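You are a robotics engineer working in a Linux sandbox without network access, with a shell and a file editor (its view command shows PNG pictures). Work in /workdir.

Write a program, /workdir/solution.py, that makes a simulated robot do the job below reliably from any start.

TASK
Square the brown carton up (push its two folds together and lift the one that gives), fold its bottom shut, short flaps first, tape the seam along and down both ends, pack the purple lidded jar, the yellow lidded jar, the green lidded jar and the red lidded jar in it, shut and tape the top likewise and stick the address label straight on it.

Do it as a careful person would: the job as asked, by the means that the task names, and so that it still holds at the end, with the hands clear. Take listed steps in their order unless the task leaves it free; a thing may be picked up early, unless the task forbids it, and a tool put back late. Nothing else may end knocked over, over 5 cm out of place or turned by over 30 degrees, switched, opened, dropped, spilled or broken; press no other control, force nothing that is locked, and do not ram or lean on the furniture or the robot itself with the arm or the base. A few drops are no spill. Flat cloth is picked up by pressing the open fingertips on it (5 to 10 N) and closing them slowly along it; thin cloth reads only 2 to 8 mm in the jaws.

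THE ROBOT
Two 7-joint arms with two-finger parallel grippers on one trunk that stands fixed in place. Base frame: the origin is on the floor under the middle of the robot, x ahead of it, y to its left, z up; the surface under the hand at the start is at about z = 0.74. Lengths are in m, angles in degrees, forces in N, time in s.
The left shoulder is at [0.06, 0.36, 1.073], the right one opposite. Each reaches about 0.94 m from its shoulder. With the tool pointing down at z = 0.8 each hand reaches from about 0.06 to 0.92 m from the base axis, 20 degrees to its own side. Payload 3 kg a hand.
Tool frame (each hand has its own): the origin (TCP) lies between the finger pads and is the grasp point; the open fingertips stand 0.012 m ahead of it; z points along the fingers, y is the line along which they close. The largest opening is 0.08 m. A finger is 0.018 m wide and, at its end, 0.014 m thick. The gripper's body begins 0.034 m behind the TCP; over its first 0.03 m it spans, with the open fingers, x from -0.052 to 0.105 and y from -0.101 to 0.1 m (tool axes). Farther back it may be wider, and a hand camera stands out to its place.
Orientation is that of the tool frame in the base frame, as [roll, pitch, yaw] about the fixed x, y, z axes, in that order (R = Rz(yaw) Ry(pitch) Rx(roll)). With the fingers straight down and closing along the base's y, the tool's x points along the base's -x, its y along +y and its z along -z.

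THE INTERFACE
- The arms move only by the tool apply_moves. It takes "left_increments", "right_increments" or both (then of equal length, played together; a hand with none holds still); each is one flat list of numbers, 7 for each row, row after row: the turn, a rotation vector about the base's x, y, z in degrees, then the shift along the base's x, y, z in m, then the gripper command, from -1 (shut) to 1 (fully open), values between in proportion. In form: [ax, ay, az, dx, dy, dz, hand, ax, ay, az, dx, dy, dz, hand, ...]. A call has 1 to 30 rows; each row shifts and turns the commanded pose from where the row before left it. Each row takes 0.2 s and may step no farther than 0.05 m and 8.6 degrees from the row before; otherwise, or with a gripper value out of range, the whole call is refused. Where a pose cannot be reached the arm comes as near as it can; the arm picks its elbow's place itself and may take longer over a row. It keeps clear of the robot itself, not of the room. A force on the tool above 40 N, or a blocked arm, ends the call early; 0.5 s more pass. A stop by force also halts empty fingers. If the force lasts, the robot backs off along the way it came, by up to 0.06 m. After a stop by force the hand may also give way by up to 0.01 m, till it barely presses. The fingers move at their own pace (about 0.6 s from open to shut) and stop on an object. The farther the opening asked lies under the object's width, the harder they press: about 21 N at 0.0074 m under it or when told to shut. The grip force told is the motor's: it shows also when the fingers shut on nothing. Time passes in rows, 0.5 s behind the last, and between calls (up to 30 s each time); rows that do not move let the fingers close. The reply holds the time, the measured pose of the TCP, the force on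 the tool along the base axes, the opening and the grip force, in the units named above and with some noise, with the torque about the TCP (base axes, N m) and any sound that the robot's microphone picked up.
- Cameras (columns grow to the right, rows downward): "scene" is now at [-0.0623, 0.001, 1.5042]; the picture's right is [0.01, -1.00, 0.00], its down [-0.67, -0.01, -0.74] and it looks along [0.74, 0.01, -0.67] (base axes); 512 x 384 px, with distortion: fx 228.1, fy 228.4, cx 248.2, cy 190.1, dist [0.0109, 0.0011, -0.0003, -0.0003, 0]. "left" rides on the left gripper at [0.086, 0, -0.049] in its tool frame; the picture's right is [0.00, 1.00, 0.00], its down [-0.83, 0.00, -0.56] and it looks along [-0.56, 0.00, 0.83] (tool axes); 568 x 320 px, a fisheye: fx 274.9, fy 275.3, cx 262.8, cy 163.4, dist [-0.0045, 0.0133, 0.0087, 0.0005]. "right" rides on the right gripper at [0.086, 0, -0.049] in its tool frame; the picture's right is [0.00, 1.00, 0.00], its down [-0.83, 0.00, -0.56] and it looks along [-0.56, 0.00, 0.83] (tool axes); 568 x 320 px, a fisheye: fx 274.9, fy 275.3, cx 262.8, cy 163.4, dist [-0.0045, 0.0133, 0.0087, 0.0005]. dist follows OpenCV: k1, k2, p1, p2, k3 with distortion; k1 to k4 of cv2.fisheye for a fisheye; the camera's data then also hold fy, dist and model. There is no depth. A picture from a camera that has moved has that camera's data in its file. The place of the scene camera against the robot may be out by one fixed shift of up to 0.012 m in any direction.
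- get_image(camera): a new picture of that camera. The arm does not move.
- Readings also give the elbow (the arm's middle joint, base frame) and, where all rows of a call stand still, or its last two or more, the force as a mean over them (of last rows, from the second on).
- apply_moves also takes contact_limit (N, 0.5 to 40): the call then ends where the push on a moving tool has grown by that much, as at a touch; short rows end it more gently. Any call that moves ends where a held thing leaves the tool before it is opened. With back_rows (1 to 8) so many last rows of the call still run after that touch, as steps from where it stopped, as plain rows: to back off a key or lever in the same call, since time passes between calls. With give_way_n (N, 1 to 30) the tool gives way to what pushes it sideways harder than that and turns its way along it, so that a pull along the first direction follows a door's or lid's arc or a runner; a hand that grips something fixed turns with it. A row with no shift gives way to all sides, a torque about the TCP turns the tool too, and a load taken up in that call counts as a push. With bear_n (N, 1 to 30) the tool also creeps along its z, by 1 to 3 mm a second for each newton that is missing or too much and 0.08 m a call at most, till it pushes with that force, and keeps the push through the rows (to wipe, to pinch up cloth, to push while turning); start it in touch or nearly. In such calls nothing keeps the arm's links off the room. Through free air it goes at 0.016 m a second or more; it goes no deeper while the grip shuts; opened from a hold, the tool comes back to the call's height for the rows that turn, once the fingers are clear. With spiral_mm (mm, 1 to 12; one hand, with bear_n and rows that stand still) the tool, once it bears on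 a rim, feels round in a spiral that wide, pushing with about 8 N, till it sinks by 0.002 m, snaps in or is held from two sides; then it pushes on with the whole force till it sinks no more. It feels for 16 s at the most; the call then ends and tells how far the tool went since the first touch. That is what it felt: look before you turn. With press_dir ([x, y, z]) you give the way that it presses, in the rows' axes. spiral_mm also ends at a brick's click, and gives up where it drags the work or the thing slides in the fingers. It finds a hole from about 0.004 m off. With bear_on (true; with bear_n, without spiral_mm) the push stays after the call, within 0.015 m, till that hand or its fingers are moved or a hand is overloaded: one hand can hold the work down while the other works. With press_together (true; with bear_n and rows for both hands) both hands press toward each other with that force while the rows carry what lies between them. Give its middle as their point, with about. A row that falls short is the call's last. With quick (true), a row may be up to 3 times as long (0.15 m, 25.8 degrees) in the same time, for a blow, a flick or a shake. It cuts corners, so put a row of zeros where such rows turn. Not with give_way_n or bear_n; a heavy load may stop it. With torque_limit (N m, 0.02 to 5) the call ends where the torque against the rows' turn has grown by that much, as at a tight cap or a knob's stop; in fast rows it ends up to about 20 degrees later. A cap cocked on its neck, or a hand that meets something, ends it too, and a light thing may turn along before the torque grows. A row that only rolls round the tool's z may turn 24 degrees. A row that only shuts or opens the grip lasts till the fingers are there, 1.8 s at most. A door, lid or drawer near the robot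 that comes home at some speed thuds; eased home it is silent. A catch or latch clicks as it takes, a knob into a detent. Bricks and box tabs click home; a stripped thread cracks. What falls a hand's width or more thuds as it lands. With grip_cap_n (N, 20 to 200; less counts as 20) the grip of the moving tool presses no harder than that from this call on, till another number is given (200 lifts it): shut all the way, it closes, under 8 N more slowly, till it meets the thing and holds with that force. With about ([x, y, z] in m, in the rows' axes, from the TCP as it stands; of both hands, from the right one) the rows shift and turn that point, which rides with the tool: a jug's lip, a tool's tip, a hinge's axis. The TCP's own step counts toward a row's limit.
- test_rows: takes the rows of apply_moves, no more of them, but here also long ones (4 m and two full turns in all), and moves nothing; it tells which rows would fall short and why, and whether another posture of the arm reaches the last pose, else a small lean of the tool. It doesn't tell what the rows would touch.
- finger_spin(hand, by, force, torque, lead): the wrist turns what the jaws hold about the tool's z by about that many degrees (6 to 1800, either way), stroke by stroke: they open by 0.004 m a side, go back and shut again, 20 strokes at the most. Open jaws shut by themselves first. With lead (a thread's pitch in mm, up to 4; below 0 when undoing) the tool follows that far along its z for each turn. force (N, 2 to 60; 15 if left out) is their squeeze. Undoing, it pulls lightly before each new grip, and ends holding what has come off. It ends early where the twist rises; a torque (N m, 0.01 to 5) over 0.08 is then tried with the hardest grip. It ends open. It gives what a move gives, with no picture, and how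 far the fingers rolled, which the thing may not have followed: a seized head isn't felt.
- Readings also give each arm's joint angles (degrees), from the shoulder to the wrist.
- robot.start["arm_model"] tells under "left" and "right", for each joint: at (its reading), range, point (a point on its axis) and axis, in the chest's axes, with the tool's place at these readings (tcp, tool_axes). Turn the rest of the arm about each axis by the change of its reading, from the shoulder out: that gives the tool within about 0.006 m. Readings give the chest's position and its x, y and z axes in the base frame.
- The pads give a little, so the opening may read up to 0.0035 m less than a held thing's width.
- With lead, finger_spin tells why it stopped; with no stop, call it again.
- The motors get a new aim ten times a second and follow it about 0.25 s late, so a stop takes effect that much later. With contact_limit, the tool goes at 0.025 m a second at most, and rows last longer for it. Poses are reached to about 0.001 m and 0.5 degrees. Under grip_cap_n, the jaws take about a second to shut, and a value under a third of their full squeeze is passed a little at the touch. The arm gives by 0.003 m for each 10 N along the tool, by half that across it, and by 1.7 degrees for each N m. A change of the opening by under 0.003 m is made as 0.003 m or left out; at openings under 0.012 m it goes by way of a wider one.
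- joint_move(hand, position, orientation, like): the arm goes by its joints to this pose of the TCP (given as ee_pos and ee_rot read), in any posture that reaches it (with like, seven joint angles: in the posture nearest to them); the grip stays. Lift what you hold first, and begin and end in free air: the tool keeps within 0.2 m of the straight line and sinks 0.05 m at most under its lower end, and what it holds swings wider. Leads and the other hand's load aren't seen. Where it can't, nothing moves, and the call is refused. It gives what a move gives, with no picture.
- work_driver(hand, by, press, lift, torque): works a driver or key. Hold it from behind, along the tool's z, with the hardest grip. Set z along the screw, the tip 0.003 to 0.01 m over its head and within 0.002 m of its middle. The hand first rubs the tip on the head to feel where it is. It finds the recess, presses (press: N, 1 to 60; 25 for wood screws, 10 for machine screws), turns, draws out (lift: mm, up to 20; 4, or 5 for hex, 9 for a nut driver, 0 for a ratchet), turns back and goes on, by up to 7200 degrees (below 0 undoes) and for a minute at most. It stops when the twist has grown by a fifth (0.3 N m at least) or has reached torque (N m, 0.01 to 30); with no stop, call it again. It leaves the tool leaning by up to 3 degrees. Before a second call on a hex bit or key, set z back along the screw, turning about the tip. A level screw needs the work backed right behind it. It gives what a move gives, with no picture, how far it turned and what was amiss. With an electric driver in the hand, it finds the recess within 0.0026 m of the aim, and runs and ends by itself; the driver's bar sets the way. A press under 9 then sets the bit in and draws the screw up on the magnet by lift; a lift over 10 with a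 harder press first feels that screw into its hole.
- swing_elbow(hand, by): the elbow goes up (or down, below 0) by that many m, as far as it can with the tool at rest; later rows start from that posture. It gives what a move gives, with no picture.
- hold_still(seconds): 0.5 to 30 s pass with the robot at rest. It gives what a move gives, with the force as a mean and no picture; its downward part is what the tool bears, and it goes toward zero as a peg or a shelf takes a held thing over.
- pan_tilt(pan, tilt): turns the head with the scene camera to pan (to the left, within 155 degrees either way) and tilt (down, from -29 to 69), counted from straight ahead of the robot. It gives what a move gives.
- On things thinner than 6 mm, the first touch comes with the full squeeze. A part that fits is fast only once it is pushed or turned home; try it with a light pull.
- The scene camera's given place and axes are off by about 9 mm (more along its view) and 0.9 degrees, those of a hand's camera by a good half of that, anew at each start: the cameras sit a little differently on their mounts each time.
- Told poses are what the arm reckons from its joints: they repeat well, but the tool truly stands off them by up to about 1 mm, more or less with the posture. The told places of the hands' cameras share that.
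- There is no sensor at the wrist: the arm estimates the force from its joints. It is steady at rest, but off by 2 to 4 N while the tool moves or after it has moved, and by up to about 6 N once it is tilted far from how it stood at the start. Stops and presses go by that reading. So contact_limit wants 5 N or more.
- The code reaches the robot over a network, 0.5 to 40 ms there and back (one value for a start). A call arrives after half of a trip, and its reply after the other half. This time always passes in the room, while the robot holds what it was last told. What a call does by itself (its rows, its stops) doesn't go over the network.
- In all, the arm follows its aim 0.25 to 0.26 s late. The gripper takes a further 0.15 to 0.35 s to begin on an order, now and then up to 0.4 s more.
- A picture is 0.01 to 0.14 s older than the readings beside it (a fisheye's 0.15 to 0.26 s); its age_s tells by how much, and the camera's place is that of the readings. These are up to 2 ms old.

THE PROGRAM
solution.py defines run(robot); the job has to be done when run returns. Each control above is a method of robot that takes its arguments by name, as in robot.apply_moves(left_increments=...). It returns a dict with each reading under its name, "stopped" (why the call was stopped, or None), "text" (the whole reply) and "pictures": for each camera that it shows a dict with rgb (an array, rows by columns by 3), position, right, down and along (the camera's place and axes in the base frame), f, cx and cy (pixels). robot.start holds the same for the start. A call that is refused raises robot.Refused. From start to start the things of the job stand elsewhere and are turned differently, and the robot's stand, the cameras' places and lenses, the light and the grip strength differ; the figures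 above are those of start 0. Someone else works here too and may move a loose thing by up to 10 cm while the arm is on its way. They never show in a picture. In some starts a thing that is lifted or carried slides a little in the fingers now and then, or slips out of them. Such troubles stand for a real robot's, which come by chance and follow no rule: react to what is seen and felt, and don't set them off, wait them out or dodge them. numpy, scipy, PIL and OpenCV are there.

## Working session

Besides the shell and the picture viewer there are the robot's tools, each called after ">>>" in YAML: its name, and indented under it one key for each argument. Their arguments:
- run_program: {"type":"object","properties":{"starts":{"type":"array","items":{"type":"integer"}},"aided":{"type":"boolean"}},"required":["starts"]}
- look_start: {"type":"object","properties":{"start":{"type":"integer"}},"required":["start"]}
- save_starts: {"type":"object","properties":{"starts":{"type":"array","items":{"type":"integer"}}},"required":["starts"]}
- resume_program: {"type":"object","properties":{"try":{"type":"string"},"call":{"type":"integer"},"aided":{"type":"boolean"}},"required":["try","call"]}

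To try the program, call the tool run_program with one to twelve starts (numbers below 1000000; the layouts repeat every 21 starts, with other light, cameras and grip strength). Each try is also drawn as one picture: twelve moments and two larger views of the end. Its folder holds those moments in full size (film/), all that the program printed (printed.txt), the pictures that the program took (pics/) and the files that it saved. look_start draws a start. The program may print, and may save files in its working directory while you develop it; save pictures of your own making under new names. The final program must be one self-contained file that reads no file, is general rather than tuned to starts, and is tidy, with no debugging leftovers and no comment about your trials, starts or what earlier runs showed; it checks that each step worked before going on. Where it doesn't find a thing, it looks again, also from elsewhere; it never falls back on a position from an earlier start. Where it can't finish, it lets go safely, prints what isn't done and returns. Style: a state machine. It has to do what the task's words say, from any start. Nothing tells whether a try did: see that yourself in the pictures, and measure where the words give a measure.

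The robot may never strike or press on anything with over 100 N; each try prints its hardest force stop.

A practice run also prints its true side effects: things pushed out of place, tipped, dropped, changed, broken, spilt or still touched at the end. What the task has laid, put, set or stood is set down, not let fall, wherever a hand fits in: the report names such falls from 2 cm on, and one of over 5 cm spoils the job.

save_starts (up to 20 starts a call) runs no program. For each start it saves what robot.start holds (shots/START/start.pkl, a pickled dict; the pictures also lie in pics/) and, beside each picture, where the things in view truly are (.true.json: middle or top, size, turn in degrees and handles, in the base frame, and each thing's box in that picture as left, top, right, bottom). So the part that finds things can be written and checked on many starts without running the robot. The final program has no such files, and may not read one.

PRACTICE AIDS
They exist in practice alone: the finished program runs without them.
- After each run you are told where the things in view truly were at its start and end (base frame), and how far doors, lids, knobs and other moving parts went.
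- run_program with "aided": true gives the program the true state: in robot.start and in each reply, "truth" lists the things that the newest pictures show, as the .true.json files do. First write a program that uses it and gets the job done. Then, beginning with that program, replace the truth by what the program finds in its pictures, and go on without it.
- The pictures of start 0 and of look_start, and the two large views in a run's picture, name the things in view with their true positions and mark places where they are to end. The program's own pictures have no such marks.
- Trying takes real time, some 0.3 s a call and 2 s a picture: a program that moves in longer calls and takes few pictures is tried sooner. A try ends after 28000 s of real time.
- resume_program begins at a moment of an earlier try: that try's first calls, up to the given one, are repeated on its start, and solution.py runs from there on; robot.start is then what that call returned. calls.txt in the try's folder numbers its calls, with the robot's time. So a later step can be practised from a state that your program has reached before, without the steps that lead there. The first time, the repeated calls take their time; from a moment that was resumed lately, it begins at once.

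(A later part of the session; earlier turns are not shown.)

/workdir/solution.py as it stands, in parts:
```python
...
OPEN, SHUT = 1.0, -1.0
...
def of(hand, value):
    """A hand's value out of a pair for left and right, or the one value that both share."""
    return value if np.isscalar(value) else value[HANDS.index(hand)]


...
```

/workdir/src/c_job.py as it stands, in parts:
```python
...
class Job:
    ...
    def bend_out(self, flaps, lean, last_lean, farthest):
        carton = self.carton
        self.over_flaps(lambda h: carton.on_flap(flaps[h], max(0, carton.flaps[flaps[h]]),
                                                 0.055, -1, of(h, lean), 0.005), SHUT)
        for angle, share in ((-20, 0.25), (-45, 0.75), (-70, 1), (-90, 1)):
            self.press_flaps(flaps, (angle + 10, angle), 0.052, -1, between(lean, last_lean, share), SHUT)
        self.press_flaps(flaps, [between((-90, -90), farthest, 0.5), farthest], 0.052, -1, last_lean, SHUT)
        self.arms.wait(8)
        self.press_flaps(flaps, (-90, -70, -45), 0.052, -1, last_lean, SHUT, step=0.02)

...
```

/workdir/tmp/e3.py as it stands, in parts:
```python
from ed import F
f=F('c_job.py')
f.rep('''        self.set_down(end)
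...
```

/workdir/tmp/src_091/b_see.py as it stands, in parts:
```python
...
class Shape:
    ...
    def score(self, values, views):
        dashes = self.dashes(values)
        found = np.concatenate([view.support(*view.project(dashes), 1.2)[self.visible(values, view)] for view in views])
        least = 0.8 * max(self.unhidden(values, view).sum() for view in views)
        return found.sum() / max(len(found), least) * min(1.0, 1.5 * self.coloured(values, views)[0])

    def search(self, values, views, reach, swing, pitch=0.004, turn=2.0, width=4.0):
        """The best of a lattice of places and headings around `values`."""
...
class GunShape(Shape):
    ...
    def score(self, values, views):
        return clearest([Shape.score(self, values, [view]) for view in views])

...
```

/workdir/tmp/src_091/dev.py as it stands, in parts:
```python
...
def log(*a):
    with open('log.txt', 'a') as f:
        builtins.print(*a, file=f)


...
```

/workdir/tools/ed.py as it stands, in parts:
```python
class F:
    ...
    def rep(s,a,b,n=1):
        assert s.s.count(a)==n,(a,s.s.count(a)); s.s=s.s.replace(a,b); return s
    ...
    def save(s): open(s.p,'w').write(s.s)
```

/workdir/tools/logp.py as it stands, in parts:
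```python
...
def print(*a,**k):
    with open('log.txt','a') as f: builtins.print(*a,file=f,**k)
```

```bash
cd /workdir && cat src/dev.py | sed -n 1,283p; cat exp/s10.py exp/d10.py
```

```text
# ================================================================ DEV HARNESS (never in the final program)
import sys, pickle, base64, builtins, inspect, json, time


def log(*a):
    with open('log.txt', 'a') as f:
        builtins.print(*a, file=f)


def r1(a, n=1):
    return [round(float(x), n) for x in a]


HAND_BOXES = dict(body=((-0.032, -0.1, -0.105), (0.032, 0.1, -0.034)), box=((-0.052, -0.035, -0.10), (-0.03, 0.035, -0.034)),
                  stalk=((0.03, -0.02, -0.075), (0.105, 0.02, -0.034)), wrist=((-0.045, -0.045, -0.27), (0.045, 0.045, -0.10)))


def box_points(lo, hi):
    g = [np.linspace(a, b, max(2, int((b - a) / 0.02) + 1)) for a, b in zip(lo, hi)]
    return np.array(np.meshgrid(*g)).reshape(3, -1).T


HAND_PTS = {k: box_points(*b) for k, b in HAND_BOXES.items()}


def box_dist(P, lo, hi):
    return np.linalg.norm(np.maximum(0, np.maximum(np.array(lo) - P, P - np.array(hi))), axis=1).min()


def clearances(before, kw, things):
    worst = {}
    poses = {}
    n = 1
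    for h in HANDS:
        p, R = vec(*before[h + '_ee_pos']), Rotation.from_euler('xyz', before[h + '_ee_rot'], degrees=True).as_matrix()
        poses[h] = [(p, R)]
        for row in np.reshape(kw.get(h + '_increments', []), (-1, 7)):
            p, R = p + row[3:6], Rotation.from_rotvec(row[:3], degrees=True).as_matrix() @ R
            poses[h].append((p, R))
        n = max(n, len(poses[h]))
    obst = {'table': (vec(0.95, 0, 0.72), np.eye(3), vec(0.4, 0.7, 0.02)), 'leaflet': (vec(1.0, 0, 0.85), np.eye(3), vec(0.04, 0.25, 0.12))}
    for name, t in things.items():
        if 'jar' in name or 'label' in name or 'gun' in name:
            if t['centre'][2] < 0.82 and t.get('size'):
                obst[name.split()[0] if 'jar' in name else name.split()[-1]] = (vec(*t['centre']), rot(Z, t['yaw']), vec(*t['size']) / 2)
    for i in range(n):
        P = {h: poses[h][min(i, len(poses[h]) - 1)] for h in HANDS}
        for h in HANDS:
            if len(poses[h]) == 1:
                continue
            o = HANDS[1 - HANDS.index(h)]
            for part, pts in HAND_PTS.items():
                W = pts @ P[h][1].T + P[h][0]
                L = (W - P[o][0]) @ P[o][1]
                for other, b in HAND_BOXES.items():
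                    k = 'hands'
                    d = box_dist(L, *b)
                    if d < worst.get(k, (9,))[0]:
                        worst[k] = (d, f'{h[0]}.{part}-{other}')
                for k, (c, R, half) in obst.items():
                    d = box_dist((W - c) @ R, -half, half)
                    if d < worst.get(k, (9,))[0]:
                        worst[k] = (d, f'{h[0]}.{part}')
    return ' '.join(f'[{k} {w} {d * 1000:.0f}]' for k, (d, w) in worst.items() if d < (0.02 if k == 'hands' else 0.012) and not (k == 'gun' and w[0] == 'r'))


class Proxy:
    """counts and logs the calls; keeps the truth"""

    def __init__(s, robot, first):
        s.r, s.n, s.start, s.Refused = robot, first, robot.start, robot.Refused
        s.things = {t['name']: t for t in robot.start.get('truth') or []}
        s.fresh = set()
        s.job = None

    def __getattr__(s, name):
        def f(**kw):
            where = [f'{x.function}:{x.lineno}' for x in inspect.stack(0)[1:8]
                     if x.function not in ('call', 'go', 'move', 'both', 'f', 'run', 'set_grip', 'swing', 'wait', 'shoot', 'work', 'bear_down')][:1]
            s.n += 1
            near = clearances(s.job.arms.reading, kw, s.things) if name == 'apply_moves' else ''
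            try:
                r = getattr(s.r, name)(**kw)
            except s.r.Refused as e:
                log(s.n, name, where, 'REFUSED', e)
                raise
            for t in r.get('truth') or []:
                s.things[t['name']] = t
                s.fresh.add(t['name'])
            if name == 'hold_still' and kw['seconds'] < 1:
                return r
            if name == 'get_image':
                p = dict(r['pictures'][kw['camera']])
                rec = dict(n=s.n, cam=kw['camera'], pic=p, truth=r.get('truth'), where=where, state=s.job and s.job.state,
                           reading={k: v for k, v in s.job.arms.reading.items() if k not in ('pictures', 'truth', 'text', 'arm_model')})
                rec['pic']['rgb'] = cv2.imencode('.png', np.ascontiguousarray(p['rgb']))[1].tobytes()
                if KEEP:
                    pickle.dump(rec, open(f'view_{s.n:04d}.pkl', 'wb'))
                return r
            hs = [h for h in HANDS if h + '_increments' in kw or kw.get('hand') == h] or HANDS
            line = f"{s.n} t{r['time']:.0f} {where[0] if where else name}"
            for h in hs:
                line += (f" |{h[0].upper()} {r1(1000 * vec(*r[h + '_ee_pos']), None)} F{r1(r[h + '_wrist_force'])} g{r[h + '_finger_gap'] * 1000:.1f}")
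                q = r[h + '_joint angles']
                m = np.minimum(np.array(q) - [-164, -99, -164, 6, -164, -33, -209], np.array([164, 99, 164, 174, 164, 179, 119]) - q)
                if VERBOSE or m.min() < 12:
                    line += f" q{r1(q, None)}"
                tq = vec(*r[h + '_wrist_torque'])
                if np.abs(tq).max() > 0.5:
                    line += f" T{r1(tq, 2)}"
            line = line.replace(', ', ',')
            for l in r['text'].splitlines():
                if l.startswith('heard') or 'reach' in l:
                    line += ' >> ' + l[:150]
            if r['stopped']:
                line += ' STOP ' + str(r['stopped'])
            log(line + (' NEAR ' + near if near else ''))
            return r
        return f


def abbreviate(P, names):
    c = P.things.get('brown carton', {})
    s = f"c={c.get('centre')} yaw={c.get('yaw')} tilt={c.get('tilt')} "
    s += ' '.join(''.join(w[0] if w != 'back' else 'k' for w in n.split()[2:]) + '=' + str(round(t['now']))
                  for n, t in sorted(P.things.items()) if 'now' in t and 'carton' in n and n in names)
    return s


def plain(v):
    if isinstance(v, Grasp):
        return ('__grasp__', *v)
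    if isinstance(v, Load):
        return ('__load__', *v)
    if isinstance(v, (Flat, Carton, Gun)):
        return ('__obj__', type(v).__name__, dict(v.__dict__))
    return v


NOTES = []


def note(*a):
    if a[0] == 'plan':
        g, b = a[2:]
        return log(f'   PLAN cost {a[1]:.1f}', *((g.part, f'own {g.cost:.1f} gap {g.gap * 1000:.0f} yaw {g.yaw:.0f} rev {g.reverse} z{r1(g.tool[:, 2], 2)} berth {r1(b.lid[:2] * 1000, None)}') if g else ()))
    NOTES.append(a)


def true_carton(T, guess):
    walls = ['brown carton', 'brown carton back wall', 'brown carton left wall', 'brown carton right wall']
    f, k, l, r = (vec(*T[n]['centre']) for n in walls)
    mid = (f + k + l + r) / 4
    u = unit(level(r - l, 0)); u *= np.sign(u @ guess.u)
    return mid, math.degrees(math.atan2(u[1], u[0]))


class LogEyes(Eyes):
    """logs what is found, and how far from the truth where there is one"""

    def report(s, method, args, out):
        P = s.arms.robot
        scores = [np.round(np.ravel(n[2]), 2).tolist() if n[0] != 'tape' else round(float(np.min(n[2])), 2) for n in NOTES]
        NOTES.clear()
        T = {k: v for k, v in P.things.items() if k in P.fresh}
        text, err = str(out), ''
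        try:
            if out is not None and method == 'flat':
                text = f'{r1(out.middle[:2] * 1000, None)} yaw {out.yaw:.1f} angle {out.angle:.0f}'
                t = T['brown carton']; err = r1([*(out.middle - t['centre'])[:2] * 1000, out.yaw - t['yaw'] - 90])
            if out is not None and method == 'carton':
                text = f'{r1(out.lid[:2] * 1000, None)} yaw {out.yaw:.1f} skew {out.skew:.1f} {r1(out.flaps.values(), None)}'
                mid, yaw = true_carton(T, out); err = r1([*(out.lid - mid)[:2] * 1000, out.yaw - yaw])
            if out is not None and method == 'jar':
                text = f'{args[1]} {r1(out * 1000, None)}'
                err = r1((out - T[args[1] + ' lidded jar']['centre'] - 0.032 * Z) * 1000)
            if out is not None and method == 'fallen_jar':
                text = f'{args[1]} {r1(out[0] * 1000, None)} yaw {out[1]:.0f}'
                t = T[args[1] + ' lidded jar']
                err = r1([*(out[0] - t['centre']) * 1000, (out[1] - t['yaw'] + 45) % 90 - 45])
            if out is not None and method in ('gun', 'gun_again'):
                text = f'{r1(out.handle * 1000, None)} ypr {r1([out.yaw, out.pitch, out.roll], None)}'
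                t = T['red tape gun']
                err = r1([*(out.at(vec(0.0915, 0.017, 0)) - t['centre']) * 1000, (out.yaw - t['yaw'] + 45) % 90 - 45])
            if out is not None and method == 'label':
                text = f'{r1(out[0][:2] * 1000, None)} yaw {out[1]:.1f}'
                t = T['red tape gun' if method == 'gun' else 'address label']
                err = r1([*(out[0] - t['centre'])[:2] * 1000, (out[1] - t['yaw'] + 45) % 90 - 45])
        except KeyError:
            pass
        if not (method == 'jar' and len(args) > 4 and out is None):
            log(f'   {method.upper()} {text} score {scores}'.replace(', ', ','), f'ERR {err}'.replace(', ', ',') if err else '')
        if KEEP and method not in ('taped', 'handle_seated'):
            pickle.dump(dict(method=method, args=[plain(x) for x in args[1:]], first=P.n - len(s.latest) + 1, last=P.n, out=plain(out),
                             state=P.job.state, things=T, mount=s.mount), open(f'case_{P.n:04d}_{len(T) and method or method}.pkl', 'wb'))
        return out

    def shoot(s, *hands):
        s.arms.robot.fresh = set()
        return Eyes.shoot(s, *hands)

    def calibrate(s, hand, views):
        ok = Eyes.calibrate(s, hand, views)
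        log('   MOUNT', hand, r1(s.mount[hand][:3] * 1000), r1(np.degrees(s.mount[hand][3:]), 2), ok)
        return ok


for _m in ('flat', 'carton', 'jar', 'fallen_jar', 'gun', 'gun_again', 'label', 'taped', 'handle_seated'):
    def _f(s, *a, _m=_m, **k):
        f = Eyes.__dict__[_m]
        return s.report(_m, a, f.__func__(*a, **k) if isinstance(f, staticmethod) else f(s, *a))
    setattr(LogEyes, _m, _f)


def snapshot(job):
    A = job.arms
    keep = {k: v for k, v in job.__dict__.items() if k not in ('arms', 'eyes', 'step')}
    eyes = {k: v for k, v in job.eyes.__dict__.items() if k not in ('arms', 'latest')}
    pickle.dump(dict(n=A.robot.n, job={k: plain(v) for k, v in keep.items()}, eyes={k: plain(v) for k, v in eyes.items()},
                     aim=A.aim, grip=A.grip, things=A.robot.things), open(f'snap_{A.robot.n:04d}_{job.state}.pkl', 'wb'))


def restore(job, S):
    def rich(v):
        if isinstance(v, tuple) and len(v) == 10 and isinstance(v[0], str) and v[0] == '__grasp__':
            return Grasp(*v[1:])
        if isinstance(v, tuple) and len(v) == 5 and isinstance(v[0], str) and v[0] == '__load__':
            return Load(*v[1:])
        if isinstance(v, tuple) and len(v) == 3 and isinstance(v[0], str) and v[0] == '__obj__':
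            o = object.__new__(globals()[v[1]]); o.__dict__.update(v[2]); return o
        return v
    job.__dict__.update({k: rich(v) for k, v in S['job'].items()})
    job.eyes.__dict__.update({k: rich(v) for k, v in S['eyes'].items()})
    job.arms.aim, job.arms.grip = S['aim'], S['grip']
    job.arms.robot.things = {**S['things'], **job.arms.robot.things}


class Halt(BaseException):
    pass


def run(robot):
    S = pickle.loads(base64.b64decode(SNAP)) if SNAP else None
    P = Proxy(robot, S['n'] if S else 0)
    job = Job(P)
    P.job = job
    if EYES:
        job.eyes = globals()[EYES](job.arms)
    if S:
        restore(job, S)
        if job.carton is not None and not hasattr(job.carton, 'shut'):
            job.carton.shut = False
    if BEGIN:
        job.state = BEGIN
    step = job.step
    def stepped():
        log(f'== {job.state} (after call {P.n})' + (f' jut {job.jut * 1000:.1f} hang {job.hanging:.1f}' if job.state in ('tape_near_end', 'return_gun') else ''))
        snapshot(job)
        if job.state == UNTIL:
            raise Halt
        try:
            return step()
        except Setback as e:
            log('SETBACK', job.state, e)
            P.fresh = set()
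            for c in ('left', 'right', 'scene'):
                job.arms.call('get_image', camera=c)
            T = P.things
            log('   TRUTH', ' '.join(f"{k.split()[0 if 'jar' in k else -1]}{r1(1000 * vec(*t['centre']), None)}y{t['yaw']:.0f}t{t['tilt']}".replace(', ', ',')
                                     for k, t in T.items() if k in P.fresh and 'tilt' in t and k.split()[-1] in ('jar', 'gun', 'carton', 'label')))
            if STRICT:
                raise Halt
            raise
    job.step = stepped
    try:
        job.work()
    except Halt:
        pass
    except Exception:
        import traceback
        log(traceback.format_exc())
LOOPS=20
# practice only: fetch the gun again and again (real carton); the real recovery deals with what happens
LOOP = dict(count=0, fails=0, clean=False)
def tape_far_end(self):
    LOOP['count'] += 1
    arms, carton, home = self.arms, self.carton, self.gun_home
    self.check_seat()
    arms.wait(1)
    self.roll((AT_WALL + 0.012, -0.002, 5))
    self.roll((AT_WALL + 0.012, 0.036, 5), step=0.012)
    self.check_seat()
    log('   OUTBOUND OK', LOOP['count'])
    hold, _ = self.on_handle(home)
    arms.go(right=[self.nose_down(carton.at(AT_WALL + 0.05, 0, 0), 0.03)])
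    arms.go(right=[self.nose_down(carton.at(AT_WALL + 0.05, -0.112, 0), 0.03)], step=0.03)
    arms.go(right=[self.nose_down(carton.at(u, v, 0), 0.03) for u, v in ((0.07, -0.112), (0.05, -0.16))] + [self.nose_down(hold, 0.03)])
    self.check_seat()
    arms.go(right=self.tipping(hold, home.yaw)[::-1])
    self.set_down(hold)
    arms.go(right=(hold + 0.08 * Z,))
    self.visits.clear()
    return 'take_gun'
Job.tape_far_end = tape_far_end
_step = Job.step
def step(self):
    if self.state == 'take_stock' and not self.gun_astray:
        if LOOP['fails']:
            log('   RECOVERED')
        LOOP['fails'] = 0
        self.visits.clear()
    if self.state == 'recover':
        LOOP['fails'] += 1
    if LOOP['fails'] > 3 or (LOOP['count'] >= LOOPS and self.state == 'take_gun'):
        log('   DRILL END', self.state, LOOP)
        raise Halt
    return _step(self)
Job.step = step
```

```bash
cd /workdir && ls runs/092_start14 | head -20; ls runs/092_start14/pics | sed -n 1,40p | tr '\n' ' '; sed -n 84,92p runs/092_start14/calls.txt | cut -c1-300; cat runs/092_start14/printed.txt | head; grep -h "splay_long stopped\|splay_short stopped\|fold_short stopped" runs/*/log.txt | wc -l; grep -l "splay_long stopped\|splay_short stopped\|fold_short stopped" runs/*/log.txt; grep -h "^== splay_long" runs/0[6-9]*/log.txt | wc -l
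```

```text
calls.txt
film
film.png
log.txt
pics
printed.txt
snap_0000_survey.pkl
snap_0020_size_up.pkl
snap_0024_draw_near.pkl
snap_0027_size_up.pkl
snap_0031_draw_near.pkl
snap_0034_size_up.pkl
snap_0038_square_up.pkl
snap_0057_size_up.pkl
snap_0061_pinch_flap.pkl
snap_0066_crease.pkl
snap_0073_upend.pkl
snap_0077_stand_carton.pkl
snap_0081_take_stock.pkl
snap_0085_splay_long.pkl
000_left.json 000_left.png 000_right.json 000_right.png 000_scene.json 000_scene.png 003_left.json 003_left.png 004_right.json 004_right.png 008_left.json 008_left.png 009_right.json 009_right.png 012_left.json 012_left.png 013_right.json 013_right.png 017_left.json 017_left.png 018_right.json 018_right.png 021_left.json 021_left.png 022_right.json 022_right.png 026_left.json 026_left.png 027_right.json 027_right.png 035_left.json 035_left.png 036_right.json 036_right.png 044_left.json 044_left.png 045_right.json 045_right.png 073_left.json 073_left.png 84 167.5 s get_image
85 167.6 s get_image
86 171.2 s apply_moves
87 172.6 s apply_moves
88 172.7 s get_image
89 172.7 s get_image
90 172.8 s get_image
91 174.3 s hold_still
92 176.1 s apply_moves
Setback in splay_long: stopped in row 3 (right hand): the force on the tool passed its limit at 40 N (the readings are from after the stop); the commanded pose is now the measured one
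Setback in take_gun: stopped in row 8 (right hand): the held thing left the tool; the commanded pose is now the measured one
Setback in carry_gun: the tape gun has slid in the fingers
Setback in tape_far_end: the tape gun has slid in the fingers
Setback in trail_gun: stopped in row 9 (right hand): the held thing left the tool; the commanded pose is now the measured one
Setback in carry_gun: stopped in row 7 (right hand): the held thing left the tool; the commanded pose is now the measured one
Setback in tape_far_end: the tape gun has slid in the fingers
Setback in carry_gun: the tape gun has slid in the fingers
2
runs/059_start4/log.txt
runs/092_start14/log.txt
155
```

```bash
cd /workdir && grep -h -A2 "^== splay_long" runs/09[12]*/log.txt | grep "over_flaps:1291\|over_flaps:12[0-9][0-9]" | awk 'NR%2==0' | cut -c1-150; cat tools/views.py; cat tools/ev.py
```

```text
80 t152 over_flaps:1291 |L [657,30,969] F[2.3,0.9,-1.0] g0.0 |R [646,-79,970] F[1.0,0.1,-2.1] g0.0
225 t405 over_flaps:1291 |L [648,25,900] F[1.0,1.0,-1.7] g0.0 |R [640,-86,900] F[-0.5,-0.4,0.5] g0.0
79 t148 over_flaps:1291 |L [656,31,969] F[2.2,1.0,0.7] g0.0 |R [647,-80,969] F[-0.2,-2.4,0.6] g0.0
224 t398 over_flaps:1291 |L [643,25,901] F[1.6,2.3,3.4] g0.0 |R [638,-86,900] F[0.0,-2.9,1.3] g0.0
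79 t150 over_flaps:1291 |L [659,30,969] F[-0.5,0.7,0.7] g0.0 |R [648,-80,969] F[-0.1,0.3,1.9] g0.0
224 t406 over_flaps:1291 |L [647,25,900] F[-0.8,0.3,0.1] g0.0 |R [640,-85,901] F[-0.7,-0.2,2.3] g0.0
79 t150 over_flaps:1291 |L [658,28,969] F[-0.2,-1.1,2.0] g0.0 |R [646,-82,968] F[-0.5,0.6,2.0] g0.0
292 t536 over_flaps:1291 |L [646,24,900] F[0.5,0.2,2.6] g0.0 |R [638,-86,900] F[-0.4,0.5,2.2] g0.0
79 t142 over_flaps:1291 |L [657,28,968] F[-0.6,-1.9,2.7] g0.0 |R [646,-81,969] F[-0.7,0.4,2.0] g0.0
224 t392 over_flaps:1291 |L [646,24,900] F[-0.2,0.6,0.7] g0.0 |R [639,-86,901] F[-0.7,0.2,0.7] g0.0
79 t146 over_flaps:1291 |L [658,28,969] F[-0.5,-2.5,3.6] g0.0 |R [648,-82,970] F[-1.8,-1.4,0.3] g0.0
301 t555 over_flaps:1291 |L [645,24,900] F[-0.4,-1.6,2.3] g0.0 |R [637,-86,901] F[-0.7,-0.8,0.5] g0.0
80 t157 over_flaps:1291 |L [656,28,968] F[1.2,0.4,-2.3] g0.0 |R [647,-82,970] F[1.3,-1.9,-0.4] g0.0
79 t156 over_flaps:1291 |L [658,29,969] F[1.5,0.2,-0.6] g0.0 |R [648,-81,970] F[1.7,0.7,-1.4] g0.0
79 t153 over_flaps:1291 |L [657,31,968] F[0.7,2.5,-0.1] g0.0 |R [646,-80,969] F[-1.2,-2.8,0.9] g0.0
87 t173 over_flaps:1291 |L [661,28,971] F[-0.8,0.1,0.0] g0.0 |R [648,-82,970] F[-0.9,-0.2,0.8] g0.0 STOP stopped in row 3 (right hand): the force on t
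102 t194 over_flaps:1291 |L [660,28,969] F[-0.2,-0.5,0.5] g0.0 |R [645,-83,969] F[-0.8,0.4,1.5] g0.0
80 t153 over_flaps:1291 |L [660,32,969] F[-0.8,1.6,0.3] g0.0 |R [647,-80,968] F[1.2,0.2,0.6] g0.0
79 t147 over_flaps:1291 |L [659,28,969] F[2.0,-3.0,-0.8] g0.0 |R [647,-81,970] F[-1.3,-1.4,-0.8] g0.0
79 t152 over_flaps:1291 |L [658,30,969] F[0.8,-1.0,0.7] g0.0 |R [648,-80,970] F[-1.9,0.4,-0.2] g0.0
79 t151 over_flaps:1291 |L [658,30,968] F[-0.2,-1.0,-0.7] g0.0 |R [648,-81,970] F[-2.3,0.3,0.5] g0.0
#!/usr/bin/env python3
"""views.py run cols scale n1 n2 ... : montage of kept views (call numbers), hand views turned so that up is up"""
import sys,glob,pickle,cv2,numpy as np
r_,_,st_=sys.argv[1].partition('s'); d=glob.glob(f'/workdir/runs/{int(r_):03d}_'+(f'start{st_}' if st_ else '*'))[0]; cols=int(sys.argv[2]); sc=float(sys.argv[3]); ims=[]
for n in sys.argv[4:]:
    n,*crop=n.split(':')
    r=pickle.load(open(f'{d}/view_{int(n):04d}.pkl','rb')); im=cv2.imdecode(np.frombuffer(r['pic']['rgb'],np.uint8),1)[...,::-1].copy()
    if r['pic']['down'][2]>0: im=im[::-1,::-1].copy()
    if crop:
        x,y,w,h=map(int,crop[0].split(',')); im=im[y:y+h,x:x+w]
    im=cv2.resize(im,None,fx=sc,fy=sc,interpolation=cv2.INTER_CUBIC if sc>1 else cv2.INTER_AREA)
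    cv2.putText(im,f"{n} {r['cam']}",(3,12),0,0.45,(0,255,255),1); ims.append(im)
H=max(i.shape[0] for i in ims);W=max(i.shape[1] for i in ims)
ims=[cv2.copyMakeBorder(i,0,H-i.shape[0],0,W-i.shape[1],0) for i in ims]
while len(ims)%cols: ims.append(ims[0]*0)
cv2.imwrite('/workdir/tmp/a.png',np.vstack([np.hstack(ims[i:i+cols]) for i in range(0,len(ims),cols)]))
#!/usr/bin/env python3
"""ev.py run start before after [pattern]: lines round each setback, compact"""
import sys,re,glob
r,s=sys.argv[1].split('s'); b,a=int(sys.argv[2]),int(sys.argv[3]); pat=sys.argv[4] if len(sys.argv)>4 else 'SETBACK'
L=open(glob.glob(f'/workdir/runs/{int(r):03d}_start{s}/log.txt')[0]).read().splitlines()
keep=set()
for i,l in enumerate(L):
    if re.search(pat,l): keep|=set(range(max(0,i-b),min(len(L),i+a+1)))
last=-2
for i in sorted(keep):
    l=L[i]
    l=re.sub(r'; the commanded pose.*','',l); l=re.sub(r' q\[[^]]*\]','',l); l=l.replace('the held thing left the tool','LEFT').replace('(right hand)','')
    if 'TRUTH carton' in l or '   TRUTH ' in l: l='   TRUTH '+' '.join(w for w in l.split() if w.startswith(('gun','carton')))
    if l.startswith('SETBACK') and 'stopped' in l: continue
    print(('' if i-last<=2 else '..\n')+l[:int(sys.argv[5]) if len(sys.argv)>5 else 150]); last=i
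```

```bash
cd /workdir && python3 tools/ev.py 92s62 12 6 "SETBACK return_gun" 170 | head -60; python3 tools/ev.py 92s66 12 6 "SETBACK return_gun" 170 | head -60; grep -n "def handle_seated" -A22 src/b_see.py
```

```text
..
513 t926 grasp:1070 |R [700,-449,796] F[-2.3,1.9,-4.9] g22.1
514 t932 take_gun:1444 |R [700,-448,972] F[-2.5,0.5,-5.9] g22.1
== carry_gun (after call 514)
515 t934 carry_gun:1452 |R [670,-201,972] F[-0.5,2.4,-1.5] g26.9 T[0.28,1.23,-0.42]
   HANDLE_SEATED False score [[0.33,0.17]] 
SETBACK carry_gun the tape gun has slid in the fingers
   TRUTH carton[628,-111,861]y-5t90 gun[687,-204,893]y176t90
== recover (after call 519)
520 t936 recover:1018 |L [576,-37,928] F[-2.7,-0.3,29.9] g79.1 T[0.66,0.41,0.15] |R [671,-202,974] F[-0.3,1.2,0.3] g22.1 T[0.31,0.52,-0.39]
521 t938 recover:1024 |R [671,-202,1091] F[-1.4,-0.4,-5.9] g22.1
== return_gun (after call 521) jut 0.0 hang 0.0
522 t939 return_gun:1550 |R [668,-241,1131] F[-0.4,0.3,-1.0] g0.0 >> heard: thud STOP stopped in row 2 : LEFT
   TRUTH carton[628,-111,861]y-5t90
== recover (after call 525)
526 t941 recover:1018 |L [577,-37,933] F[0.7,-0.1,9.0] g79.8 |R [668,-241,1131] F[-0.2,0.2,-0.9] g0.0
527 t942 withdraw:1035 |L [577,-37,933] F[0.6,0.1,9.1] g79.8 |R [668,-241,1131] F[-0.2,0.1,-0.9] g12.0
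528 t945 withdraw:1041 |L [563,-35,1066] F[1.7,0.1,-0.6] g80.0
529 t946 withdraw:1043 |L [520,300,1050] F[1.8,-1.5,0.5] g80.0
..
1291 t2250 carry_gun:1452 |R [706,-145,970] F[-1.6,-0.6,-3.9] g22.1 T[-0.08,0.24,-0.54]
   HANDLE_SEATED True score [[0.6,0.58]] 
1293 t2251 carry_gun:1452 |R [784,-154,973] F[-2.0,-0.9,5.0] g22.1
   HANDLE_SEATED False score [[0.22,0.1]] 
SETBACK carry_gun the tape gun has slid in the fingers
   TRUTH carton[632,-100,861]y-5t90 gun[800,-167,893]y-179t90
== recover (after call 1297)
1298 t2253 recover:1018 |L [579,-24,928] F[1.1,0.2,27.0] g79.8 |R [784,-154,973] F[-2.8,-0.8,1.3] g22.1 T[0.25,0.59,-0.47]
1299 t2255 recover:1024 |R [783,-153,1091] F[-0.2,0.2,-6.1] g22.1
== return_gun (after call 1299) jut 0.0 hang 0.0
1300 t2257 return_gun:1550 |R [774,-241,1130] F[-0.4,1.1,-6.0] g22.1
1301 t2262 return_gun:1551 |R [657,-460,1074] F[1.0,0.5,-1.5] g0.0 >> heard: thud STOP stopped in row 22 : LEFT
   TRUTH carton[632,-100,861]y-5t90
== recover (after call 1304)
1305 t2264 recover:1018 |L [579,-25,933] F[0.9,0.3,8.1] g79.8 |R [657,-460,1074] F[1.0,0.5,-1.4] g0.0
1306 t2266 withdraw:1035 |L [579,-25,933] F[0.9,0.5,8.0] g79.8 |R [656,-462,1075] F[0.9,0.5,-1.2] g12.0
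1307 t2268 withdraw:1041 |L [566,-23,1065] F[1.8,0.3,-1.0] g80.0
1308 t2270 withdraw:1043 |L [521,299,1050] F[1.6,0.6,0.4] g80.0
..
272 t498 carry_gun:1452 |R [723,-158,971] F[-1.8,0.4,-4.0] g22.0
   HANDLE_SEATED True score [[0.59,0.59]] 
274 t500 carry_gun:1452 |R [800,-165,972] F[-2.9,1.1,0.5] g30.2 T[-0.08,0.52,-0.25]
   HANDLE_SEATED False score [[0.27,0.07]] 
SETBACK carry_gun the tape gun has slid in the fingers
   TRUTH carton[643,-114,861]y-4t90 gun[779,-168,868]y170t90
== recover (after call 278)
279 t501 recover:1018 |L [592,-39,928] F[-1.7,0.2,25.8] g79.1 |R [800,-165,974] F[-1.5,0.1,2.9] g29.3 T[-0.04,0.55,-0.26]
280 t504 recover:1024 |R [801,-164,1091] F[0.3,1.4,-4.2] g22.0
== return_gun (after call 280) jut 0.0 hang 0.0
281 t505 return_gun:1550 |R [794,-252,1131] F[-2.5,0.8,-6.9] g22.0
282 t510 return_gun:1551 |R [657,-463,1076] F[0.4,0.4,-1.1] g0.0 >> heard: thud STOP stopped in row 22 : LEFT
   TRUTH carton[644,-114,861]y-4t90
== recover (after call 285)
286 t511 recover:1018 |L [593,-40,933] F[-1.7,-0.3,7.0] g79.9 |R [657,-463,1075] F[0.3,0.5,-1.0] g0.0
287 t513 withdraw:1035 |L [593,-40,933] F[-1.9,-0.2,7.0] g79.9 |R [656,-463,1076] F[0.3,0.5,-1.1] g12.0
288 t516 withdraw:1041 |L [578,-39,1066] F[-1.7,-0.2,-1.3] g79.9
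289 t517 withdraw:1043 |L [520,300,1050] F[0.1,-0.6,-1.9] g79.9
559:    def handle_seated(view):
560-        """A gun that sits right in the fingers has its handle close before the lens."""
561-        covered = (view.rgb.max(axis=2) < 50) | (view.tint("red") > 0.5)
562-        note("seat", 0, [covered.mean(), np.mean(view.rgb.max(axis=2) < 50)])
563-        return covered.mean() > 0.35
564-
565-    @staticmethod
566-    def label(views, guess, reach, yaw, swing):
567-        """The middle and the heading of a label that lies level with `guess`."""
568-        shape = label_shape(guess[2])
569-        values = shape.settle(shape.search(vec(*guess[:2], yaw), views, reach, swing, turn=4.0), views)
570-        note("label", values, shape.score(values, views), shape.coloured(values, views))
571-        return (level(values, guess[2]), values[2]) if shape.score(values, views) > 0.45 else None
572-
573-
574-def note(*a):
575-    pass
```

```bash
cd /workdir && for s in 0 1 11 14 58 60 62 66; do echo "-- $s"; grep -h "^SETBACK" runs/092_start$s/log.txt | sed 's/; the commanded.*//; s/the held thing left the tool/LEFT/; s/(right hand)//; s/SETBACK //; s/the tape gun has slid in the fingers/SLID/; s/stopped in //' | tr '\n' '|' | cut -c1-700; echo; done
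```

```text
-- 0
take_gun row 19 : LEFT|take_gun row 6 : LEFT|tape_far_end row 15 : LEFT|carry_gun SLID|carry_gun SLID|take_gun row 10 : LEFT|take_gun row 4 : LEFT|carry_gun SLID|take_gun row 5 : LEFT|tape_far_end SLID|

-- 1
carry_gun SLID|take_gun row 6 : LEFT|carry_gun SLID|tape_far_end row 12 : LEFT|take_gun row 11 : LEFT|tape_far_end SLID|tape_far_end row 5 : LEFT|seize_gun no hand can get at the tape gun|seize_gun no hand can get at the tape gun|seize_gun no hand can get at the tape gun|

-- 11
tape_far_end SLID|carry_gun SLID|tape_far_end SLID|

-- 14
splay_long row 3 : the force on the tool passed its limit at 40 N (the readings are from after the stop)|take_gun row 8 : LEFT|carry_gun SLID|tape_far_end SLID|trail_gun row 9 : LEFT|carry_gun row 7 : LEFT|tape_far_end SLID|carry_gun SLID|

-- 58

-- 60
take_gun row 6 : LEFT|take_gun row 11 : LEFT|tape_far_end row 4 : LEFT|seize_gun no hand can get at the tape gun|seize_gun no hand can get at the tape gun|seize_gun no hand can get at the tape gun|

-- 62
tape_far_end SLID|carry_gun SLID|take_gun row 5 : LEFT|carry_gun SLID|return_gun row 2 : LEFT|carry_gun SLID|take_gun row 8 : LEFT|carry_gun SLID|carry_gun SLID|return_gun row 22 : LEFT|seize_gun the fingers have not taken the stray gun|bring_gun row 3 : LEFT|

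-- 66
tape_far_end SLID|carry_gun SLID|return_gun row 22 : LEFT|seize_gun the fingers have not taken the stray gun|seize_gun the fingers have not taken the stray gun|
```

```bash
cd /workdir && cat > tmp/q1.py <<'E'
import glob,re,sys
for f in sorted(glob.glob('runs/09[012]_start*/log.txt')+glob.glob('runs/086_start*/log.txt')):
    L=open(f).read().splitlines()
    for i,l in enumerate(L):
        if l.startswith('SETBACK') and 'has slid' in l:
            g=re.search(r'gun\[[^ ]*',L[i+1]); 
            p=[x for x in L[i-4:i] if '|R' in x][-1]
            pos=re.search(r'\|R (\[[^]]*\]).* (g[\d.]+)',p)
            out=[]
            for m in L[i+2:i+60]:
                if m.startswith('== seize_gun'): break
                if m.startswith('SETBACK'): out.append(m[8:40])
            nxt=[m for m in L[i+2:i+90] if m.startswith('   GUN')]
            print(f[5:-8].replace('_start','s'),l.split()[1][:8],pos.group(1),pos.group(2),g and g.group(0),out,[re.sub(r' score.*','',x[7:]) for x in nxt[:2] if 'None' not in x][:1])
E
python3 tmp/q1.py | cut -c1-200
```

```text
086s62 carry_gu [658,-246,972] g31.1 gun[629,-238,853]y161t92 [] []
086s65 tape_far [826,-83,1050] g21.8 gun[826,-85,888]y-151t86 ['return_gun stopped in row 30 (ri'] []
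090s9 tape_far [821,-89,1059] g22.1 gun[849,-86,898]y41t94 ['return_gun stopped in row 25 (ri'] ['[828,-381,823] ypr [204,2,272]']
090s9 carry_gu [679,-248,972] g34.3 gun[640,-261,848]y-175t89 [] ['[787,-244,826] ypr [186,3,270]']
091s8 carry_gu [725,-157,972] g22.0 gun[739,-174,893]y-117t87 [] ['[621,-502,769] ypr [0,0,0]']
092s0 carry_gu [783,-167,973] g30.2 gun[761,-164,867]y180t86 [] ['[659,-498,769] ypr [0,0,0]']
092s0 carry_gu [792,-58,974] g23.1 gun[801,-70,890]y-143t86 [] ['[634,-497,769] ypr [-1,0,0]']
092s0 carry_gu [802,-51,973] g22.9 gun[811,-68,890]y-124t82 [] ['[630,-497,769] ypr [-1,0,0]']
092s0 tape_far [720,-477,971] g22.1 gun[744,-424,884]y83t118 [] ['[650,-497,769] ypr [0,0,0]']
092s1 carry_gu [688,-203,971] g32.7 gun[644,-213,849]y-170t81 [] ['[673,-491,769] ypr [-1,0,0]']
092s1 carry_gu [791,-170,973] g22.0 gun[808,-174,893]y178t90 [] ['[612,-489,769] ypr [-1,0,0]']
092s1 tape_far [705,-470,973] g35.0 gun[653,-454,847]y156t95 [] ['[821,-558,772] ypr [151,-21,269]']
092s11 tape_far [708,-482,976] g22.1 gun[726,-468,894]y88t98 [] ['[617,-483,769] ypr [0,0,0]']
092s11 carry_gu [659,-206,973] g22.1 gun[675,-213,893]y-178t90 [] ['[613,-488,769] ypr [0,0,0]']
092s11 tape_far [708,-479,971] g21.8 gun[738,-418,886]y79t116 [] ['[630,-482,769] ypr [0,0,0]']
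092s14 carry_gu [796,-168,974] g29.3 gun[774,-169,867]y169t90 [] ['[646,-445,769] ypr [-1,0,0]']
092s14 tape_far [713,-454,971] g21.8 gun[731,-436,893]y-151t90 ['trail_gun stopped in row 9 (righ'] ['[668,-500,769] ypr [-4,0,0]']
092s14 tape_far [826,-34,1049] g22.0 gun[830,-40,900]y168t91 [] ['[689,-447,769] ypr [-1,0,0]']
092s14 carry_gu [791,-144,973] g22.0 gun[805,-156,893]y175t90 [] ['[619,-449,769] ypr [0,0,0]']
092s62 tape_far [701,-450,973] g27.1 gun[695,-442,876]y164t92 [] ['[627,-464,769] ypr [-1,0,0]']
092s62 carry_gu [720,-156,972] g22.1 gun[736,-167,893]y175t90 [] ['[608,-468,769] ypr [1,0,0]']
092s62 carry_gu [670,-201,972] g26.9 gun[687,-204,893]y176t90 ['return_gun stopped in row 2 (rig'] ['[832,-236,826] ypr [184,3,269]']
092s62 carry_gu [778,-162,972] g22.1 gun[794,-175,893]y-180t90 [] ['[607,-466,769] ypr [0,0,0]']
092s62 carry_gu [680,-193,971] g22.1 gun[691,-239,883]y-99t66 [] ['[632,-464,769] ypr [0,0,0]']
092s62 carry_gu [784,-154,973] g22.1 gun[800,-167,893]y-179t90 ['return_gun stopped in row 22 (ri'] ['[777,-322,756] ypr [-92,-4,178]']
092s66 tape_far [702,-452,973] g27.2 gun[695,-443,876]y171t90 [] ['[627,-464,769] ypr [0,0,0]']
092s66 carry_gu [800,-165,972] g30.2 gun[779,-168,868]y170t90 ['return_gun stopped in row 22 (ri'] ['[763,-340,755] ypr [-81,-4,179]']
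```

```bash
cd /workdir && tail -75 runs/092_start66/log.txt | grep -v "find:\|withdraw\|recover\|GUN None\|LABEL None" | sed 's/; the commanded.*//' | cut -c1-210; echo; tail -62 runs/092_start62/log.txt | grep -v "find:\|withdraw\|recover\|GUN None\|LABEL None" | sed 's/; the commanded.*//' | cut -c1-210
```

```text
266 t486 take_gun:1440 |R [702,-449,766] F[-0.8,0.3,0.7] g50.0
267 t488 grasp:1066 |R [702,-450,766] F[0.0,0.7,0.4] g22.0
268 t490 grasp:1070 |R [702,-450,796] F[0.0,-0.7,-4.3] g22.0
269 t495 take_gun:1444 |R [702,-450,971] F[-2.4,2.0,-5.5] g22.0
== carry_gun (after call 269)
270 t497 carry_gun:1452 |R [689,-206,971] F[-2.0,-1.5,-5.1] g22.0
   HANDLE_SEATED True score [[0.61,0.6]] 
272 t498 carry_gun:1452 |R [723,-158,971] F[-1.8,0.4,-4.0] g22.0
   HANDLE_SEATED True score [[0.59,0.59]] 
274 t500 carry_gun:1452 |R [800,-165,972] F[-2.9,1.1,0.5] g30.2 T[-0.08,0.52,-0.25]
   HANDLE_SEATED False score [[0.27,0.07]] 
SETBACK carry_gun the tape gun has slid in the fingers
   TRUTH carton[643,-114,861]y-4t90 purple[748,287,782]y-85t0 yellow[768,199,782]y-67t0 green[832,306,782]y-72t0 red[852,218,782]y-89t0 label[848,-295,815]y-93t0 gun[779,-168,868]y170t90
== return_gun (after call 280) jut 0.0 hang 0.0
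281 t505 return_gun:1550 |R [794,-252,1131] F[-2.5,0.8,-6.9] g22.0
282 t510 return_gun:1551 |R [657,-463,1076] F[0.4,0.4,-1.1] g0.0 >> heard: thud STOP stopped in row 22 (right hand): the held thing left the tool
SETBACK return_gun stopped in row 22 (right hand): the held thing left the tool
   TRUTH carton[644,-114,861]y-4t90 purple[748,287,782]y-85t0 yellow[768,199,782]y-67t0 green[832,306,782]y-72t0 red[852,218,782]y-89t0 label[848,-295,815]y-93t0
== take_stock (after call 290)
   CARTON [647,-42] yaw -4.8 skew -1.6 [52,51,81,80] score [[0.44]] ERR [-0.5,0.0,-0.3]
== seize_gun (after call 294)
   GUN [763,-340,755] ypr [-81,-4,179] score [[0.62]] ERR [-2.2,-3.8,-5.8,-0.5]
   LABEL [847,-294] yaw -2.9 score [[0.75]] ERR [-0.7,0.8,0.1]
   PLAN cost 9.9 neck own 7.3 gap 58 yaw -81 rev 0 z[0.32, 0.05, -0.95] berth [647, -42]
314 t573 seize_gun:1617 |R [694,-374,1051] F[-0.2,0.1,0.1] g79.9
315 t574 seize_gun:1617 |R [694,-375,1050] F[-0.9,0.7,-0.8] g79.9
316 t575 seize_gun:1618 |R [694,-375,1050] F[-0.9,-0.5,-0.2] g58.0
317 t587 seize_gun:1619 |R [764,-375,783] F[-1.1,1.9,2.3] g58.1 STOP stopped in row 9 (right hand): the force on the tool changed by as much as was asked
318 t589 grasp:1066 |R [766,-375,792] F[-2.5,2.5,18.5] g0.0
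SETBACK seize_gun the fingers have not taken the stray gun
   TRUTH carton[640,-114,861]y-4t90 purple[748,287,782]y-85t0 yellow[768,199,782]y-67t0 green[832,306,782]y-72t0 red[852,218,782]y-89t0 label[848,-295,815]y-93t0 gun[770,-425,767]y-83t175
== take_stock (after call 326)
   CARTON [647,-42] yaw -4.7 skew -1.5 [52,51,78,80] score [[0.41]] ERR [-0.3,0.1,-0.2]
== seize_gun (after call 330)
   GUN [776,-333,760] ypr [-83,-3,179] score [[0.68]] ERR [0.7,-1.2,-1.3,-0.0]
   LABEL [847,-294] yaw -2.8 score [[0.78]] ERR [-0.8,0.9,0.2]
   PLAN cost 10.2 waist own 2.8 gap 60 yaw -103 rev 0 z[0.15, -0.04, -0.99] berth [647, -42]
350 t651 seize_gun:1617 |R [712,-344,1050] F[0.4,0.3,-1.5] g79.9
351 t652 seize_gun:1617 |R [712,-344,1050] F[0.1,-0.4,-1.4] g79.9
352 t654 seize_gun:1618 |R [712,-343,1050] F[0.1,-0.3,-0.1] g60.1
353 t666 seize_gun:1619 |R [773,-344,794] F[-2.7,1.5,-0.1] g59.6 STOP stopped in row 9 (right hand): the force on the tool changed by as much as was asked
354 t668 grasp:1066 |R [773,-344,795] F[0.3,1.8,-0.3] g0.0
SETBACK seize_gun the fingers have not taken the stray gun
   TRUTH carton[640,-114,861]y-4t90 purple[748,287,782]y-85t0 yellow[768,199,782]y-67t0 green[832,306,782]y-72t0 red[852,218,782]y-89t0 label[848,-295,815]y-93t0 gun[769,-425,767]y-83t176

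== return_gun (after call 1299) jut 0.0 hang 0.0
1300 t2257 return_gun:1550 |R [774,-241,1130] F[-0.4,1.1,-6.0] g22.1
1301 t2262 return_gun:1551 |R [657,-460,1074] F[1.0,0.5,-1.5] g0.0 >> heard: thud STOP stopped in row 22 (right hand): the held thing left the tool
SETBACK return_gun stopped in row 22 (right hand): the held thing left the tool
   TRUTH carton[632,-100,861]y-5t90 purple[762,290,782]y-98t0 yellow[762,200,782]y-80t0 green[848,290,782]y-85t0 red[848,200,782]y-102t0 label[859,-310,815]y-90t0
== take_stock (after call 1309)
   CARTON [635,-28] yaw -5.4 skew -0.1 [52,51,80,84] score [[0.41]] ERR [-0.3,0.3,-0.3]
== seize_gun (after call 1313)
   GUN [777,-322,756] ypr [-92,-4,178] score [[0.57]] ERR [-2.1,-3.3,-5.0,-0.5]
   LABEL [859,-309] yaw -0.1 score [[0.75]] ERR [-0.3,0.6,-0.1]
   PLAN cost 11.7 neck own 0.4 gap 46 yaw -92 rev 0 z[-0.03, 0.0, -1.0] berth [635, -28]
1333 t2327 seize_gun:1617 |R [721,-356,1050] F[-0.5,2.1,-0.3] g80.0
1334 t2328 seize_gun:1618 |R [721,-356,1050] F[-1.0,-0.1,-0.2] g46.0
1335 t2339 seize_gun:1619 |R [779,-356,826] F[-1.8,0.5,-1.7] g46.0 STOP stopped in row 8 (right hand): the force on the tool changed by as much as was asked
1336 t2341 grasp:1066 |R [779,-355,827] F[-1.6,2.1,-0.8] g0.0
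SETBACK seize_gun the fingers have not taken the stray gun
   TRUTH carton[628,-100,861]y-5t90 purple[762,290,782]y-98t0 yellow[762,200,782]y-80t0 green[848,290,782]y-85t0 red[848,200,782]y-102t0 label[859,-310,815]y-90t0 gun[773,-405,767]y-93t176
== take_stock (after call 1344)
   CARTON [635,-28] yaw -5.5 skew -0.2 [52,51,78,84] score [[0.41]] ERR [-0.5,0.2,-0.5]
== seize_gun (after call 1348)
   GUN [809,-314,758] ypr [-95,-4,179] score [[0.58]] ERR [-4.1,-2.5,-3.5,-0.1]
   LABEL [859,-309] yaw -0.1 score [[0.76]] ERR [-0.2,0.7,-0.1]
   PLAN cost 12.1 tail own 5.6 gap 68 yaw 125 rev 180 z[0.35, -0.54, -0.77] berth [635, -28]
1368 t2400 seize_gun:1617 |R [734,-249,1049] F[0.0,2.8,-0.3] g79.8
1369 t2402 seize_gun:1618 |R [734,-250,1050] F[0.1,2.0,-1.2] g67.6
1370 t2415 seize_gun:1619 |R [805,-257,773] F[-0.2,4.1,-0.9] g68.1 STOP stopped in row 9 (right hand): the force on the tool changed by as much as was asked
1371 t2417 grasp:1066 |R [803,-256,775] F[-7.2,6.9,2.3] g30.1 NEAR [label r.body 12] [feeder r.body 6]
1372 t2418 grasp:1070 |R [804,-261,800] F[-5.6,-0.1,-4.0] g28.3 T[0.12,0.07,-0.54] NEAR [feeder r.body 11]
== bring_gun (after call 1372)
1373 t2419 bring_gun:1636 |R [806,-259,884] F[-1.6,1.2,-0.2] g0.0 STOP stopped in row 3 (right hand): the held thing left the tool
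SETBACK bring_gun stopped in row 3 (right hand): the held thing left the tool
   TRUTH carton[629,-97,861]y-5t90 purple[762,290,782]y-98t0 yellow[762,200,782]y-80t0 green[848,290,782]y-85t0 red[848,200,782]y-102t0 label[865,-320,815]y-83t0 gun[809,-425,767]y-75t176
```

```bash
cd /workdir && cp -r src tmp/src_092 && cd tools && cat > /tmp/e1.py <<'E'
from ed import F
F('c_job.py').rep("0.055, -1, of(h, lean), 0.005), SHUT)","0.055, -1, of(h, lean), 0.01), SHUT)").save()
E
PYTHONPATH=.:$PYTHONPATH python3 /tmp/e1.py; cd .. && python3 tools/build.py strict=0 keep=0 && grep -n "of(h, lean), 0.01)" solution.py; cat tools/sum.sh
```

```text
1296:                                                 0.055, -1, of(h, lean), 0.01), SHUT)
#!/bin/bash
# summary of the last N runs
for R in $(ls -d /workdir/runs/* | tail -${1:-1}); do echo "## $R  last: $(grep '^==' $R/log.txt | tail -1)"; grep -B${2:-1} "SETBACK\|STOP\|Error\|REFUSED" $R/log.txt | cut -c1-${3:-230}; done
```

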